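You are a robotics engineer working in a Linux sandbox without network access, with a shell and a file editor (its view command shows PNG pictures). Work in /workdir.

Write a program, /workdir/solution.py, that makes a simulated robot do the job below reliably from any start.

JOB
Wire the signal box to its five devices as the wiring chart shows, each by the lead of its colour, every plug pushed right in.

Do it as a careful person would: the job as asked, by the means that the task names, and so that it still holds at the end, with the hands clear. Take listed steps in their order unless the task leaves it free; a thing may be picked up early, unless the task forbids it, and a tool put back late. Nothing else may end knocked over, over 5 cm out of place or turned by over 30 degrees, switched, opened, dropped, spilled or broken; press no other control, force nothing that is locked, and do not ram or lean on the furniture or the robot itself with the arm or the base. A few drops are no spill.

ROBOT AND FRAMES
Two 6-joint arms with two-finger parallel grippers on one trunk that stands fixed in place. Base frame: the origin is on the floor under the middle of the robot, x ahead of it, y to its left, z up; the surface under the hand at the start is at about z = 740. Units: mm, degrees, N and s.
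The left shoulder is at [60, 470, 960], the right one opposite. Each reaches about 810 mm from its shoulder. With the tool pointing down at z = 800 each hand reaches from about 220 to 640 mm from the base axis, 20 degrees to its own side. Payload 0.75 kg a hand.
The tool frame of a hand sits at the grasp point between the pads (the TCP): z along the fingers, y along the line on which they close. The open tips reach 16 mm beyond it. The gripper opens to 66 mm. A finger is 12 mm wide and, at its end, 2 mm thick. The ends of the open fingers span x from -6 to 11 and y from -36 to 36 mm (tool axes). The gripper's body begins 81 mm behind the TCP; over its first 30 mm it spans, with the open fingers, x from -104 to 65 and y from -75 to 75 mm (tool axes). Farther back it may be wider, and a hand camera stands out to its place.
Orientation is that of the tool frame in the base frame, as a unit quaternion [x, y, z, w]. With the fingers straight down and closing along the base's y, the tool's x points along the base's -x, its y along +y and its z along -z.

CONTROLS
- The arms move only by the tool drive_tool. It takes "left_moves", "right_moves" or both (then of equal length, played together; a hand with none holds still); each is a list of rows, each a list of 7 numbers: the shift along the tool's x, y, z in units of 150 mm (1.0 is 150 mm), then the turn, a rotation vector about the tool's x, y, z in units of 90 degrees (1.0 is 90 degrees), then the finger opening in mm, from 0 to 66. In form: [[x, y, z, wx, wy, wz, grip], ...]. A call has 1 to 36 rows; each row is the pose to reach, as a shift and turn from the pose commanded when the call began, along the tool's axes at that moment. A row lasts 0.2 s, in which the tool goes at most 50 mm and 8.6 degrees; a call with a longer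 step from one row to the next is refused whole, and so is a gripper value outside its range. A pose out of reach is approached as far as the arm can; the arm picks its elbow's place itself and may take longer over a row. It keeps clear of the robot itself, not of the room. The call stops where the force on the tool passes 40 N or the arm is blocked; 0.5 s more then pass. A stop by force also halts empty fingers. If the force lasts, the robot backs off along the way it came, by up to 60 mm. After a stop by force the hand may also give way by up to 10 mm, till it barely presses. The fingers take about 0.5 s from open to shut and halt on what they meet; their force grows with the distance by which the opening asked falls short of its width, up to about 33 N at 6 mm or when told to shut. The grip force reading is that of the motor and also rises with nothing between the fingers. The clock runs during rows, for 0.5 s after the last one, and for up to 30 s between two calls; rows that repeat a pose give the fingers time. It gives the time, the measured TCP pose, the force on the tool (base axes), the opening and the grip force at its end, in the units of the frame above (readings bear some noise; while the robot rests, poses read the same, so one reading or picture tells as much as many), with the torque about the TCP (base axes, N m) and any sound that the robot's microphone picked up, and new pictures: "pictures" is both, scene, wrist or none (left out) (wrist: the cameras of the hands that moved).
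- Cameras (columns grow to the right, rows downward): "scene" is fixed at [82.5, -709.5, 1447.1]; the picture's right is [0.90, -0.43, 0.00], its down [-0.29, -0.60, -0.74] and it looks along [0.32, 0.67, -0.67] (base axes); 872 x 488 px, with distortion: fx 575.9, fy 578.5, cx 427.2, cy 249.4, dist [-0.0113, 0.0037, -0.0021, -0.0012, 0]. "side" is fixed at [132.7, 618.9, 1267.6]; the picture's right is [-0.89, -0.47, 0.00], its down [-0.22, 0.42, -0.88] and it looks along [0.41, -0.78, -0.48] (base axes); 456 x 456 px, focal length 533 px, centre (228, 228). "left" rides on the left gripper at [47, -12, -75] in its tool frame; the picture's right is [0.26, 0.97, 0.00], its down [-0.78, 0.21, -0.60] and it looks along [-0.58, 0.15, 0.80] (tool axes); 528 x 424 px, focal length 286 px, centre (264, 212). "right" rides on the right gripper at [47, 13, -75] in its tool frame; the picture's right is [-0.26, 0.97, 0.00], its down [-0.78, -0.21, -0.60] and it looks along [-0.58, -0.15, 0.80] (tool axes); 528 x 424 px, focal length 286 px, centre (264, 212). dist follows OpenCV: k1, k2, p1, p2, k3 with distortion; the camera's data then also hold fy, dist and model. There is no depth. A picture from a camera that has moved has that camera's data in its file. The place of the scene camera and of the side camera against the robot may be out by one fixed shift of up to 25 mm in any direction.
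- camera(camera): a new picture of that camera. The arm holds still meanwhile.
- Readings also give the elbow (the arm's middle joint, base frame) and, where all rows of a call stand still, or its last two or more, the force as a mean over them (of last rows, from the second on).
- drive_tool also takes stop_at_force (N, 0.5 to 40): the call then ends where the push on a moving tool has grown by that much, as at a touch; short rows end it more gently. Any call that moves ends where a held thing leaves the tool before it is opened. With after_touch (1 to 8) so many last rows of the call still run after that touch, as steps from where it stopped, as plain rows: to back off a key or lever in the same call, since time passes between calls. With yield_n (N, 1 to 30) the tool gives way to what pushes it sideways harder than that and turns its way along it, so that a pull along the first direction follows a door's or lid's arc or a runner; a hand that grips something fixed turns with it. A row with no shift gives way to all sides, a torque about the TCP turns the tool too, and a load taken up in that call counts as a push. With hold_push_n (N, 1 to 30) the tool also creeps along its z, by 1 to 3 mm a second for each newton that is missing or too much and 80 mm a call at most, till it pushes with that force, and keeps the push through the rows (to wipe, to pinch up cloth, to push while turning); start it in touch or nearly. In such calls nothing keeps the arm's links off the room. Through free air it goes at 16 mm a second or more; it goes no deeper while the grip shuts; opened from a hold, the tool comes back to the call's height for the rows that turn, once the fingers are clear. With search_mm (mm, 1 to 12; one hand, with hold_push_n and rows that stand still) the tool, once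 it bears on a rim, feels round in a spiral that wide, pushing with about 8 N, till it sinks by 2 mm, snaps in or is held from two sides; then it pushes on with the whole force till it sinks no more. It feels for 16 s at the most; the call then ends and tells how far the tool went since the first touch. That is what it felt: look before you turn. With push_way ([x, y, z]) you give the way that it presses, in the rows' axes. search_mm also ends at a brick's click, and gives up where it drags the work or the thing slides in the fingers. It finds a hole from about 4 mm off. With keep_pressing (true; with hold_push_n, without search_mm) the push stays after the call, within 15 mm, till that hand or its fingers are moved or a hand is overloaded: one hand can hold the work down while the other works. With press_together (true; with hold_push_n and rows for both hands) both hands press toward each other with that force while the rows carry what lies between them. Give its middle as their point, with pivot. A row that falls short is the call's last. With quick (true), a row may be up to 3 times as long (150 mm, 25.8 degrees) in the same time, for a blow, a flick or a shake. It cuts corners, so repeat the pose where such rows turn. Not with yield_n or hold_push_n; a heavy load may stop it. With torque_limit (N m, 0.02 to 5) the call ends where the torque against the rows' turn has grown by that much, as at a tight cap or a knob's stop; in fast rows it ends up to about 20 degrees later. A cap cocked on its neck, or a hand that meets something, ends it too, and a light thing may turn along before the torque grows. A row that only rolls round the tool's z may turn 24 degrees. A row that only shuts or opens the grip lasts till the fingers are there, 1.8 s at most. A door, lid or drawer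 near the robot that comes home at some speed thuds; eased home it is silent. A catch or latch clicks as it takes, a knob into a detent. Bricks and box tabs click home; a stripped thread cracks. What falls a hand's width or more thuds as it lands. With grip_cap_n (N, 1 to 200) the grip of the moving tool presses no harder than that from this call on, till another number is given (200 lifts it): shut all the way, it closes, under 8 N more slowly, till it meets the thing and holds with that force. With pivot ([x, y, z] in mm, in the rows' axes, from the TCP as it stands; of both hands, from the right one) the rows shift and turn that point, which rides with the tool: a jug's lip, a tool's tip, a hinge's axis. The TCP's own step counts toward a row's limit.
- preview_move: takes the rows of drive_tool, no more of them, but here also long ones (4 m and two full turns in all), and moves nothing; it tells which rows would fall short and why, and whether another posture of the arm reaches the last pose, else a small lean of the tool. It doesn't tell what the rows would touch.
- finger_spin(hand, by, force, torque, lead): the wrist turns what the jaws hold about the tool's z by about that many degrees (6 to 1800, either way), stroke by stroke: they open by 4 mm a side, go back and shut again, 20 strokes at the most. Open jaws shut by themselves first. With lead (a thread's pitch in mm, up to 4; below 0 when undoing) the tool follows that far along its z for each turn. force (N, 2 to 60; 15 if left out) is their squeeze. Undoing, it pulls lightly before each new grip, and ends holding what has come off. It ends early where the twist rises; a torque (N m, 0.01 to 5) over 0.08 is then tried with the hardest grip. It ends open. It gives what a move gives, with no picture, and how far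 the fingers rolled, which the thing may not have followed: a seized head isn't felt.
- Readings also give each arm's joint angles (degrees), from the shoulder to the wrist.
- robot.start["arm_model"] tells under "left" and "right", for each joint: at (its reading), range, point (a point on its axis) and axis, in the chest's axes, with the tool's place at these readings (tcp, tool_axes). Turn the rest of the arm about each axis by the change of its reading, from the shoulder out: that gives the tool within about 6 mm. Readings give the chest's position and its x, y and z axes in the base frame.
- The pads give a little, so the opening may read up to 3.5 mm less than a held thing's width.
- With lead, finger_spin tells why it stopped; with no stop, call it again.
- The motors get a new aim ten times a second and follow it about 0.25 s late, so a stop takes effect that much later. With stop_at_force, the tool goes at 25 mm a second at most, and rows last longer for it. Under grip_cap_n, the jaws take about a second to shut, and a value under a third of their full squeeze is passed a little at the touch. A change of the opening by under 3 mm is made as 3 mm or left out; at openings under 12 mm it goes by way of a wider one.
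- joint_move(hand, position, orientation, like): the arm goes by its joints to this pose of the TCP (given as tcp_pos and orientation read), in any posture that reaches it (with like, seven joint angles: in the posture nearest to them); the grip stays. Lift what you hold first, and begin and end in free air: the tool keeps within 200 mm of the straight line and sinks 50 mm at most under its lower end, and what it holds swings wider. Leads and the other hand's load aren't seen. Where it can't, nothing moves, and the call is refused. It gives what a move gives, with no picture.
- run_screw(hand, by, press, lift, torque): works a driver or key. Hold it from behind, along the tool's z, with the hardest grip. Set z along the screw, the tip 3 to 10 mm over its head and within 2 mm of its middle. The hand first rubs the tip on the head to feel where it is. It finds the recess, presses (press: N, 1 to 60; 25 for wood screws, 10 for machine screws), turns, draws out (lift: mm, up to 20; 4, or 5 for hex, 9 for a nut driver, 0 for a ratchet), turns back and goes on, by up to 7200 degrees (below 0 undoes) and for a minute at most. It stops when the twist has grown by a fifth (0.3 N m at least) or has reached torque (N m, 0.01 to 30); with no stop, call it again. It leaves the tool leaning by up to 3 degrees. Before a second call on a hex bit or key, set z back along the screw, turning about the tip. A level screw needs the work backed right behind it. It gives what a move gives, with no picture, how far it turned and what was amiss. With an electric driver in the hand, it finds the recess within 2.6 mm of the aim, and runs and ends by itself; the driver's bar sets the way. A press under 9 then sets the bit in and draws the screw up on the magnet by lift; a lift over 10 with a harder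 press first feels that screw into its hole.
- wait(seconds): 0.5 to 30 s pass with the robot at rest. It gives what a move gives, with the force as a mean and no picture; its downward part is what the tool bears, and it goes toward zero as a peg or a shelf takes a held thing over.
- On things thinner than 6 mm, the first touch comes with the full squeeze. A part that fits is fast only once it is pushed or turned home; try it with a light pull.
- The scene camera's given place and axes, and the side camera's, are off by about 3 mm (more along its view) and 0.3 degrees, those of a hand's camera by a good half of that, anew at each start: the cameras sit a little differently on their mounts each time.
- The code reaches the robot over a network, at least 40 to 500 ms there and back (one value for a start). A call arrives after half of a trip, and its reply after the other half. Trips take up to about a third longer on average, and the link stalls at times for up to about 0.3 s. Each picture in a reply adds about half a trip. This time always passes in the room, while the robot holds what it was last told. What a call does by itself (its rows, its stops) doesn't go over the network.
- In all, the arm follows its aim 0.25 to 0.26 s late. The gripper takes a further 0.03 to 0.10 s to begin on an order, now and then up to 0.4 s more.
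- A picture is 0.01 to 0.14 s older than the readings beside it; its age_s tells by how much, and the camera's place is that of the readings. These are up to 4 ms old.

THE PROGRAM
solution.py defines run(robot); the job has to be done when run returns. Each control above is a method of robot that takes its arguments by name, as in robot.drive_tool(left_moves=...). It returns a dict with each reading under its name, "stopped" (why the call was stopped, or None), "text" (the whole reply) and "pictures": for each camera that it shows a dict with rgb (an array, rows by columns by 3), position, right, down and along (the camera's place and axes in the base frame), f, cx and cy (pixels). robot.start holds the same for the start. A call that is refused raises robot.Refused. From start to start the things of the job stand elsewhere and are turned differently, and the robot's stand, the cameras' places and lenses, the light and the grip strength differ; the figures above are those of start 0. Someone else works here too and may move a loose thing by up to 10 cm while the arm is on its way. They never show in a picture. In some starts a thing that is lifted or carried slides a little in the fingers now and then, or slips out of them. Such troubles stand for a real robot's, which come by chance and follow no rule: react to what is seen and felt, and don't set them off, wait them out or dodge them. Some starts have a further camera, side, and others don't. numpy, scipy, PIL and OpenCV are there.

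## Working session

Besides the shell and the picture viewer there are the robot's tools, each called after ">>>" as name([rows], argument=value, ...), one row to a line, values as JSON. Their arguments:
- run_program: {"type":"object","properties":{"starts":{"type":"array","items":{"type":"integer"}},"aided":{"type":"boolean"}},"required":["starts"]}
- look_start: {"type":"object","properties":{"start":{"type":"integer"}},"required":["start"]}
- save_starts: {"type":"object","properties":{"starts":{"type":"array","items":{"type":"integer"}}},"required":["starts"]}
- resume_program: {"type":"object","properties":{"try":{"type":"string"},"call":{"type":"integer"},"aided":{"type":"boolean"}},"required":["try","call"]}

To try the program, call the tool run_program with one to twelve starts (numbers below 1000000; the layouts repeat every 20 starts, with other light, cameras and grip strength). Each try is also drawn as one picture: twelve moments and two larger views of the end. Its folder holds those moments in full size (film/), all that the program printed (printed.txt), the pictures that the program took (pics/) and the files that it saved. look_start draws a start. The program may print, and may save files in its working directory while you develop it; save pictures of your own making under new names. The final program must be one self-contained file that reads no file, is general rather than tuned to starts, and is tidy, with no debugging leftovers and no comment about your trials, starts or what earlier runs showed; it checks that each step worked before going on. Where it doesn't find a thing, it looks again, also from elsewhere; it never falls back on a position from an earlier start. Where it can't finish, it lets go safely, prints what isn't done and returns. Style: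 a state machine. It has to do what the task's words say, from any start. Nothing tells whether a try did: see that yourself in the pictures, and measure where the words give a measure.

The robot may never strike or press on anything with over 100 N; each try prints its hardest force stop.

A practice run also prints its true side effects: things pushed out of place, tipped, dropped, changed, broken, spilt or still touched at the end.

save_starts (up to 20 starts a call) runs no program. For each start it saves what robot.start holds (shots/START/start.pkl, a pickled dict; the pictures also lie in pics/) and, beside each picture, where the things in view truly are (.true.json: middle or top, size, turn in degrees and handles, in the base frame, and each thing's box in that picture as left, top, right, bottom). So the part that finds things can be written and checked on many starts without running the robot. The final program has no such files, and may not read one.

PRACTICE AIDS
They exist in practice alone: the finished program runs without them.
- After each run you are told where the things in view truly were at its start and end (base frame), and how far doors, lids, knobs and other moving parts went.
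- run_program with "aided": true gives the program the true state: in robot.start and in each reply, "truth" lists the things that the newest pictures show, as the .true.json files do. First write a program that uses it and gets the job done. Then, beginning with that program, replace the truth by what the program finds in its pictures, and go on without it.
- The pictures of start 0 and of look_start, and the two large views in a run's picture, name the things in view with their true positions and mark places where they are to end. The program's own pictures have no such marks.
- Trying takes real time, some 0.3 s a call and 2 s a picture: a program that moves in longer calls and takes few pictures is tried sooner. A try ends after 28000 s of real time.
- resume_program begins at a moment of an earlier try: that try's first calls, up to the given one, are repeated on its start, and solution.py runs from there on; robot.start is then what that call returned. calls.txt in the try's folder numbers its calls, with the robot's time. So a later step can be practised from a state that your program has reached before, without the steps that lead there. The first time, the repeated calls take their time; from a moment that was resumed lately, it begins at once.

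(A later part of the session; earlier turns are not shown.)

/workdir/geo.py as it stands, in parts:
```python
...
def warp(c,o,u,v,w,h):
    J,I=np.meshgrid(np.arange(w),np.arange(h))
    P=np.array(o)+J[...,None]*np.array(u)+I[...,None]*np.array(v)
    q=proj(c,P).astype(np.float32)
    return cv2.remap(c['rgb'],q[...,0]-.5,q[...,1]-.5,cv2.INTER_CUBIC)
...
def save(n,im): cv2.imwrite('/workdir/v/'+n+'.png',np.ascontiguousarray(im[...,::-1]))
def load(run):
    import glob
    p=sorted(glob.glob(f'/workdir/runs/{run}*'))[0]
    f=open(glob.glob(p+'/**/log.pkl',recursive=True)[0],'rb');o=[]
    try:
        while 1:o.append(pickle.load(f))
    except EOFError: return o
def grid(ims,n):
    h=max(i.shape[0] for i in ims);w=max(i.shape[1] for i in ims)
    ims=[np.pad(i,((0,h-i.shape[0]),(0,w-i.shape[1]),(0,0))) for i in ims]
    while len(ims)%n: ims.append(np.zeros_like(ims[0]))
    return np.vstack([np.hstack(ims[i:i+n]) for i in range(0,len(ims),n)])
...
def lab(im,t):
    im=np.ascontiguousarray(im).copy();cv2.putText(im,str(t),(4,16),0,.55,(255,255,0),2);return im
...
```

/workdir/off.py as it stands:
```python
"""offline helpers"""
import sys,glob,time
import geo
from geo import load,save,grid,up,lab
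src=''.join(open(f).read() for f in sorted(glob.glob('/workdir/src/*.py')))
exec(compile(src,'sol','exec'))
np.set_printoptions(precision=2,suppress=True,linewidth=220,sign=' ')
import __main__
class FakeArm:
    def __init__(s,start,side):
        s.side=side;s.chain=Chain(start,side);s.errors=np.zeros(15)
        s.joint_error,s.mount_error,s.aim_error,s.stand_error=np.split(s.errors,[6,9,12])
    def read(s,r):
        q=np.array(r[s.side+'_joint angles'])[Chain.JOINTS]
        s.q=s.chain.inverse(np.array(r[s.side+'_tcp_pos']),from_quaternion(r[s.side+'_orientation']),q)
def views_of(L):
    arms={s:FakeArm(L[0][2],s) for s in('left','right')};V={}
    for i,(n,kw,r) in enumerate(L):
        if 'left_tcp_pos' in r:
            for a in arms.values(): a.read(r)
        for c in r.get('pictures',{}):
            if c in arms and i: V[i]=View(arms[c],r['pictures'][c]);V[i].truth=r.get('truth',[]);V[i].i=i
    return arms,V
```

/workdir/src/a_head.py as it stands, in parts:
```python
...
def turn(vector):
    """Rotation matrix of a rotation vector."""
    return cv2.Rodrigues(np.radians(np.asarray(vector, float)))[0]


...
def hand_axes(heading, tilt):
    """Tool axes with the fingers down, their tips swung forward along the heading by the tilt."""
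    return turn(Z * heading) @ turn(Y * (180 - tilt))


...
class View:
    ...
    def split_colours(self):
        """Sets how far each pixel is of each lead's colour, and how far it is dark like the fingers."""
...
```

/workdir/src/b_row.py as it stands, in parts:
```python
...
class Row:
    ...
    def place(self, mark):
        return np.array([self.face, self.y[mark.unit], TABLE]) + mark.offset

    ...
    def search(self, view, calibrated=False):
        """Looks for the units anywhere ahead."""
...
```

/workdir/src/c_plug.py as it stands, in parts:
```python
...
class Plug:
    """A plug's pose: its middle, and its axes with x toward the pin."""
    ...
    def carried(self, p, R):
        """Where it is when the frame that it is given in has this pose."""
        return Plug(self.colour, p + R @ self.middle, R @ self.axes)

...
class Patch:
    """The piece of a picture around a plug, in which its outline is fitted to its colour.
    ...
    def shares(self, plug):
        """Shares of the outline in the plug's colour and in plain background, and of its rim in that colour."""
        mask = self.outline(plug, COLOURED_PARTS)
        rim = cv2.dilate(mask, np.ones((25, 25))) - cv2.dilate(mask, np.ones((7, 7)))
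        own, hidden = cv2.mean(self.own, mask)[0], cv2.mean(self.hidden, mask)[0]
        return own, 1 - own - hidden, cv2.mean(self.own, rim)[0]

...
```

View /workdir/v/z.png

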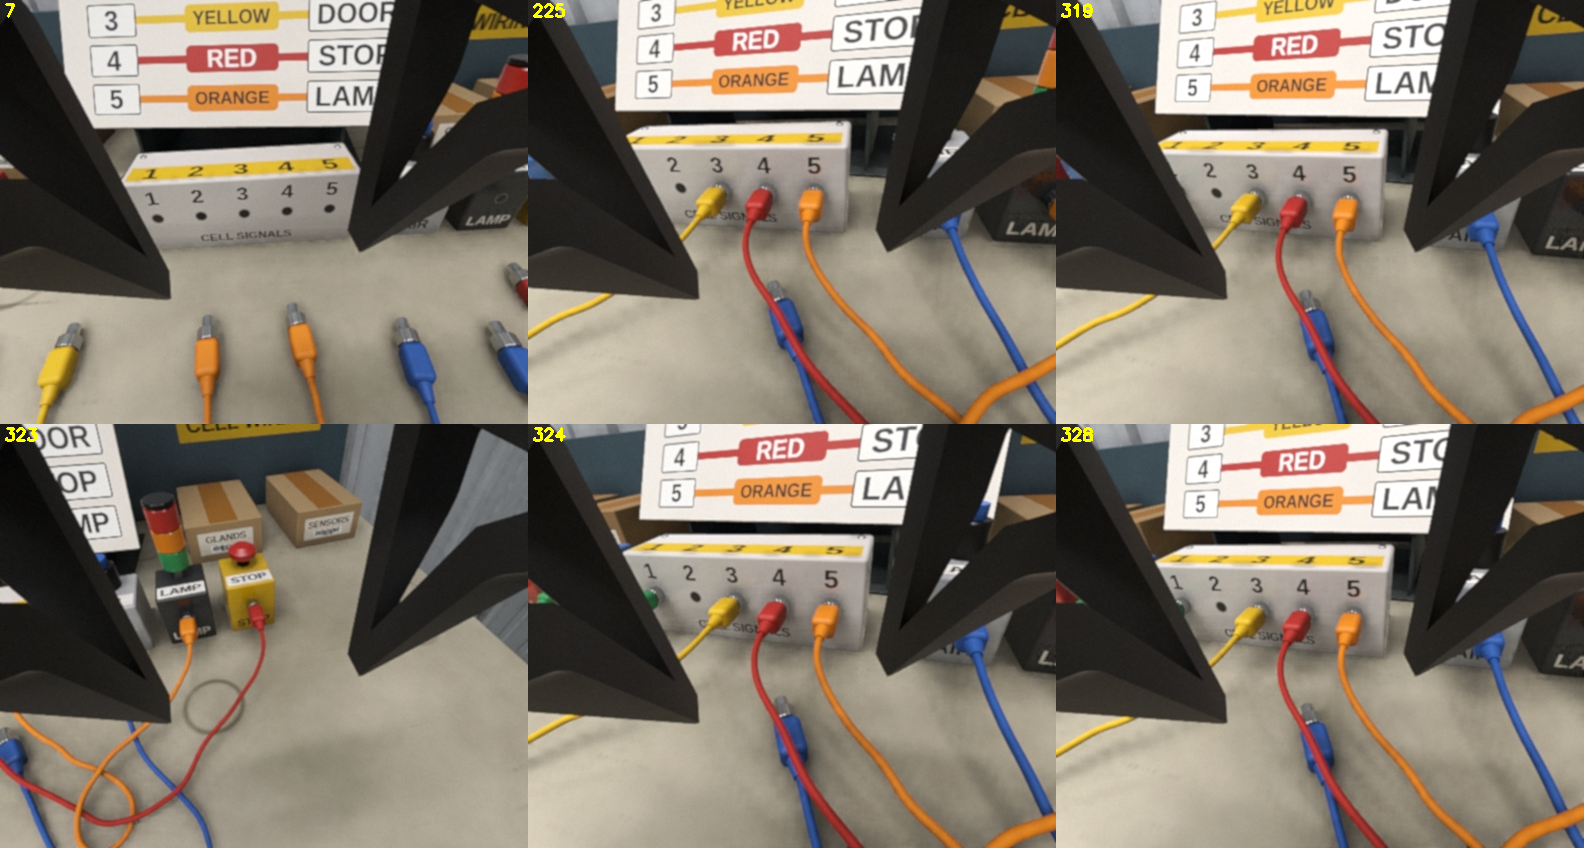

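```bash
cd /workdir && ls runs/012_start0/film runs/012_start0/pics | head -40; python - <<'E'
from geo import *
import glob
ims=[]
for r in '0 1 14'.split():
    f=sorted(glob.glob('runs/012_start%s/film/*'%r));print(f[-3:])
E
```

```text
runs/012_start0/film:
00_0s.png
01_59s.png
02_92s.png
03_143s.png
04_218s.png
05_300s.png
06_458s.png
07_594s.png
08_734s.png
09_906s.png
10_1057s.png
11_1265s.png

runs/012_start0/pics:
000_left.json
000_left.png
000_right.json
000_right.png
000_scene.json
000_scene.png
000_side.json
000_side.png
001_left.json
001_left.png
002_left.json
002_left.png
004_left.json
004_left.png
007_right.json
007_right.png
008_right.json
008_right.png
010_right.json
010_right.png
011_right.json
011_right.png
013_right.json
013_right.png
026_right.json
['runs/012_start0/film/09_906s.png', 'runs/012_start0/film/10_1057s.png', 'runs/012_start0/film/11_1265s.png']
['runs/012_start1/film/09_609s.png', 'runs/012_start1/film/10_676s.png', 'runs/012_start1/film/11_774s.png']
['runs/012_start14/film/09_408s.png', 'runs/012_start14/film/10_560s.png', 'runs/012_start14/film/11_648s.png']
```

```bash
cd /workdir && cat > top.py <<'E'
"""top view of film frames: top.py run:frame ..."""
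import sys,glob
from geo import *
ims=[]
for a in sys.argv[1:]:
    run,_,k=a.partition(':')
    c=dict(load(run)[0][2]['pictures']['scene']) if glob.glob('runs/%s/log.pkl'%run) else None
    if c is None:
        import json; c=json.load(open('runs/%s/pics/000_scene.json'%run))
    im=cv2.imread(sorted(glob.glob('runs/%s/film/*'%run))[int(k or -1)])[...,::-1]
    c['rgb']=np.ascontiguousarray(im)
    w=warp(c,(600,300,752),(0,-1,0),(-1,0,0),860,400)
    ims.append(lab(w,a))
save('z',grid(ims,2))
E
python top.py 012_start0 012_start1 012_start14 012_start14:5; python -c "
import cv2;print(cv2.imread('/workdir/runs/012_start0/film/11_1265s.png').shape)"
```

```text
(400, 640, 3)
```

View /workdir/v/z.png

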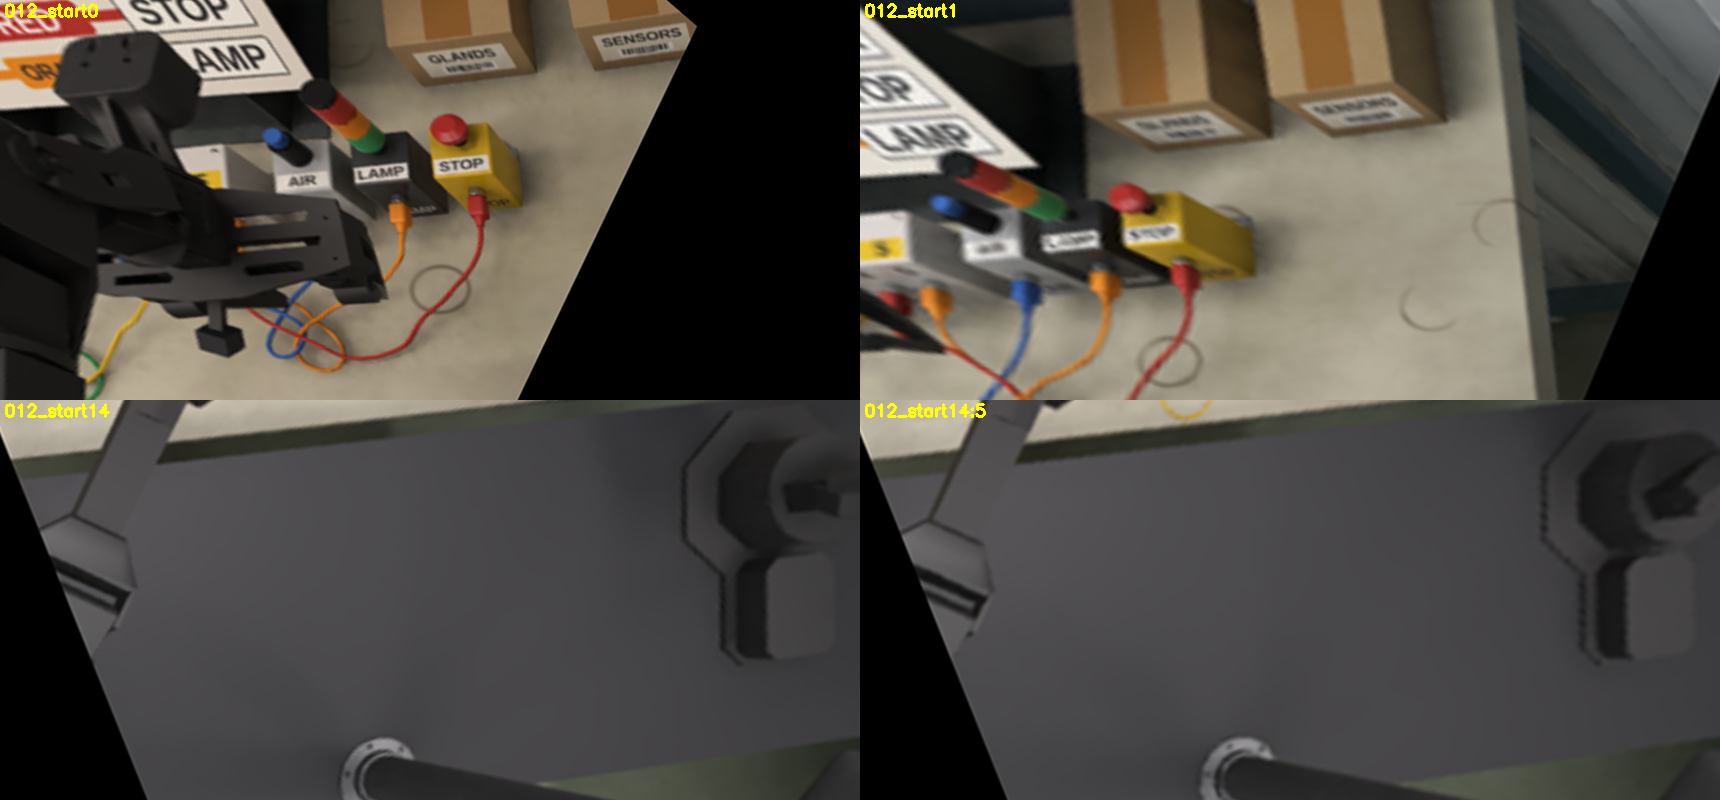

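```bash
cd /workdir && cat > film.py <<'E'
"""film frames: film.py run[:frame] ..."""
import sys,glob
from geo import *
ims=[]
for a in sys.argv[1:]:
    run,_,k=a.partition(':')
    ims.append(lab(cv2.imread(sorted(glob.glob('runs/%s/film/*'%run))[int(k or -1)])[...,::-1],a))
save('z',grid(ims,3 if len(ims)>4 else 2))
E
python film.py 012_start0 012_start1 012_start14 012_start14:5 012_start1:5 012_start0:9
```

```text
(no output)
```

View /workdir/v/z.png

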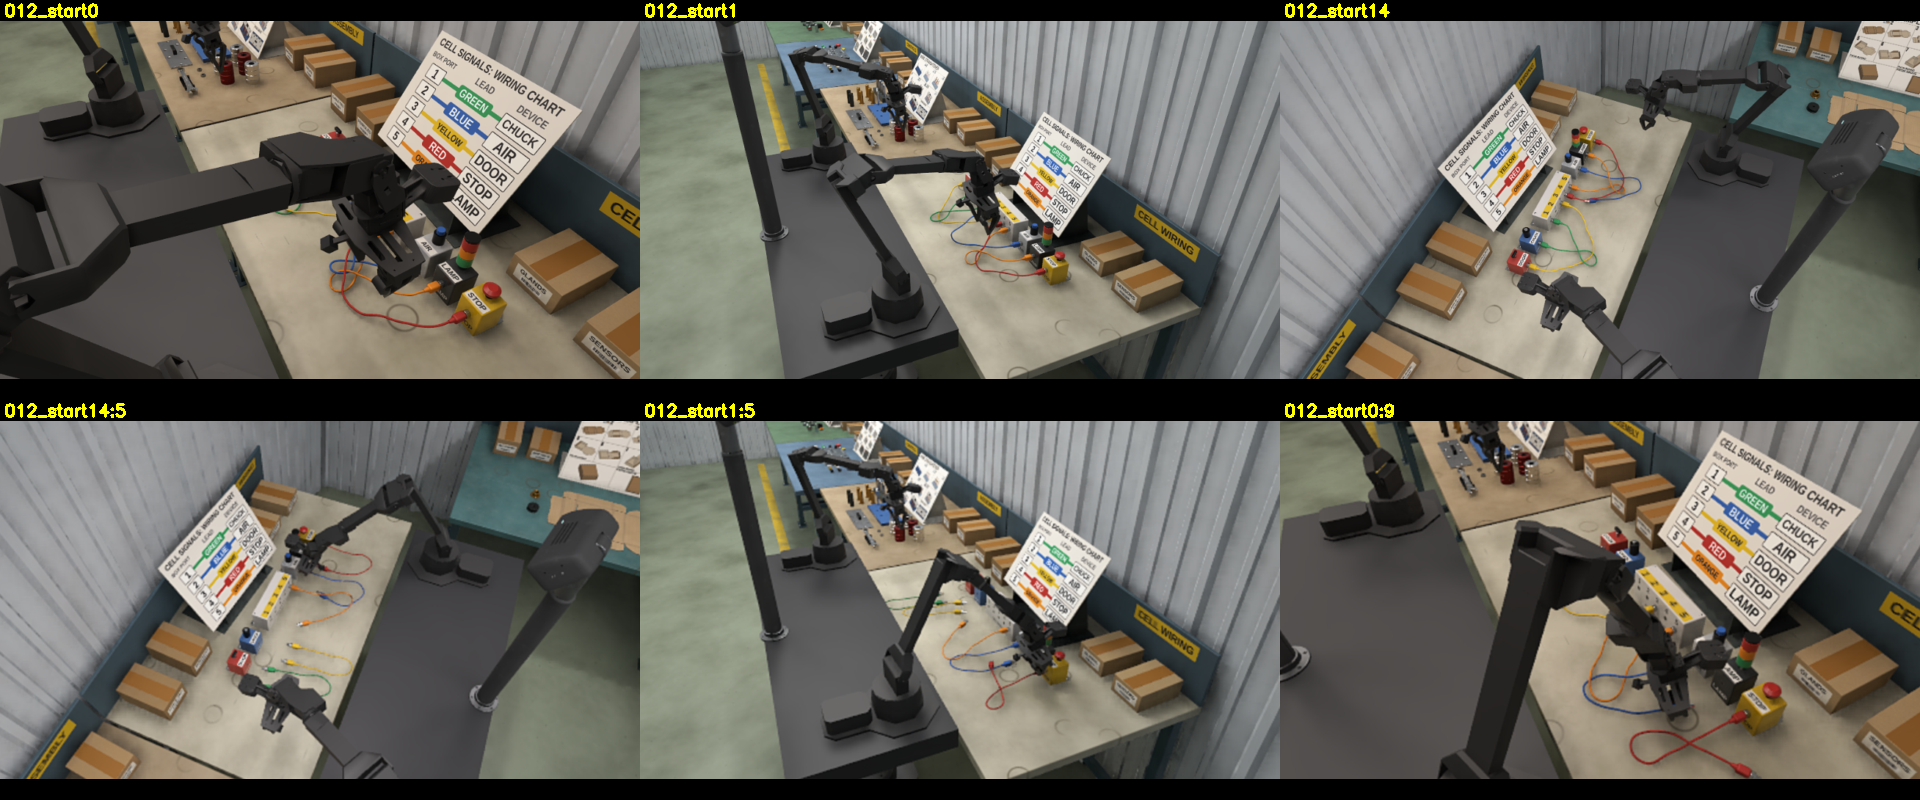

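```bash
cd /workdir && cat > h4.py <<'E'
from off import *
import pickle,re
ims=[]
for run in sys.argv[1:]:
    L=load(run);arms,V=views_of(L);T={t['n']:t for t in pickle.load(open('runs/%s/trace.pkl'%run,'rb'))}
    col=None
    for l in open('runs/%s/printed.txt'%run):
        m=re.search(r'> plan +(\w+)->',l)
        if m: col=m.group(1)
        m=re.match(r' *(\d+) . aim .*held \[(.*?)\] \[(.*?)\]',l)
        if not m: continue
        i=int(m.group(1));v=V[i];v.arm.errors[:]=T[i]['errors'];v.place();v.split_colours()
        mid=np.array(m.group(2).split(),float);tv=np.array(m.group(3).split(),float)
        held=Plug(col,mid,hand_axes(0,20).T@turn(tv));p=held.carried(v.hand,v.hand_axes)
        P=Patch(v,p,covered=0);print(run[4:],i,col,mid,tv,np.array(P.shares(p)))
E
python h4.py 012_start0 012_start1 012_start14
```

```text
start0 19 red [-11.9  -0.6  16.4] [ 0.1 -6.3  0.5] [ 0.94  0.02  0.1 ]
start0 50 red [-12.3  -0.3  16.4] [ 0.1 -8.9  2.2] [ 0.94  0.03  0.12]
start0 171 red [-10.7   0.3  14. ] [ -0.  -12.4   5. ] [ 0.93  0.02  0.2 ]
start0 442 red [-10.7  -0.2  14.8] [  0.2 -12.6   3. ] [ 0.93  0.04  0.16]
start0 463 orange [-10.5  -0.   15.2] [-0.1 -1.2 -0.4] [ 0.96  0.03  0.09]
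start0 485 blue [-9.   0.1 14.2] [-0.  -1.2  0.5] [ 0.96  0.02  0.05]
start0 520 yellow [-9.3 -0.6 14.5] [ 0.1 -0.6  0.6] [ 0.97  0.02  0.07]
start0 549 red [-5.1 -0.5 15.8] [-0.6 -0.6 -0.2] [ 0.95  0.02  0.05]
start0 596 green [-15.6   0.4  14.3] [-0.1 -4.3  0.9] [ 0.93  0.04  0.05]
start0 622 yellow [-10.6   0.9  13.4] [-0.5 -1.6  1.8] [ 0.98  0.01  0.11]
start0 648 blue [-12.3   0.1  14.5] [ 0.  -1.4  1.5] [ 0.96  0.02  0.06]
start0 712 orange [-12.1  -1.   14.1] [ 0.5 -0.7 -1.2] [ 0.98  0.02  0.12]
start0 769 red [-10.8  -0.5  14.3] [ 0.6 -1.2  0.5] [ 0.96  0.02  0.06]
start0 845 green [-8.4 -0.7 13.4] [-0.2  1.4  1.7] [ 0.92  0.02  0.05]
start1 20 blue [-11.6   3.2  12.1] [ 0.4 -4.3  2.6] [ 0.95  0.03  0.06]
start1 88 orange [-10.9   0.6  13.1] [ 0.6 -1.2  1. ] [ 0.97  0.02  0.08]
start1 110 red [-11.5   0.4  13.3] [ 0.3 -1.1  0.1] [ 0.96  0.02  0.05]
start1 135 yellow [-9.1 -0.4 15.4] [ 0.2 -1.  -0.7] [ 0.98  0.01  0.09]
start1 165 blue [-12.3   1.   12.9] [ 0.4 -1.8  2.2] [ 0.97  0.02  0.07]
start1 213 yellow [-7.9  1.1  9.8] [ 0.2  0.6  1.1] [ 0.97  0.03  0.07]
start1 237 green [-10.2   0.2  14.6] [-0.  -1.5  1.1] [ 0.95  0.02  0.05]
start1 281 orange [-11.9   0.6  12.4] [ 0.6 -0.7 -0.8] [ 0.98  0.02  0.12]
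start1 324 red [-10.5   0.6  12.2] [ 0.5 -0.7 -0.6] [ 0.96  0.02  0.05]
start1 401 green [-11.1  -0.7  12.5] [-0.   0.4  0.1] [ 0.94  0.03  0.05]
start1 450 blue [-12.1   1.5  12.6] [-0.  -1.1  3.2] [ 0.97  0.02  0.07]
start14 20 red [-11.5   0.5  13.8] [ 0.1 -1.1  1.2] [ 0.96  0.02  0.05]
start14 42 orange [-10.   -1.   14.4] [ 0.3 -0.2 -0.5] [ 0.98  0.02  0.06]
start14 66 blue [-10.8  -0.   14.4] [ 0.4 -0.5  0.7] [ 0.96  0.02  0.06]
start14 90 yellow [-12.4  -1.2  14.4] [ 0.  -1.   0.3] [ 0.98  0.01  0.11]
start14 114 red [-10.8  -0.4  14.3] [ 0.2 -0.7  0.5] [ 0.96  0.03  0.05]
start14 144 green [-10.2   0.2  14. ] [-0.  -1.2  1.4] [ 0.95  0.02  0.05]
start14 169 orange [-10.7   0.9  13.4] [ 0.5 -1.   1.6] [ 0.99  0.01  0.07]
start14 213 yellow [-10.3   0.2  13.5] [ 0.2 -0.1 -0.3] [ 0.98  0.02  0.06]
start14 289 green [-11.   -0.7  14.3] [ 0.3  0.5 -0.1] [ 0.93  0.04  0.05]
```

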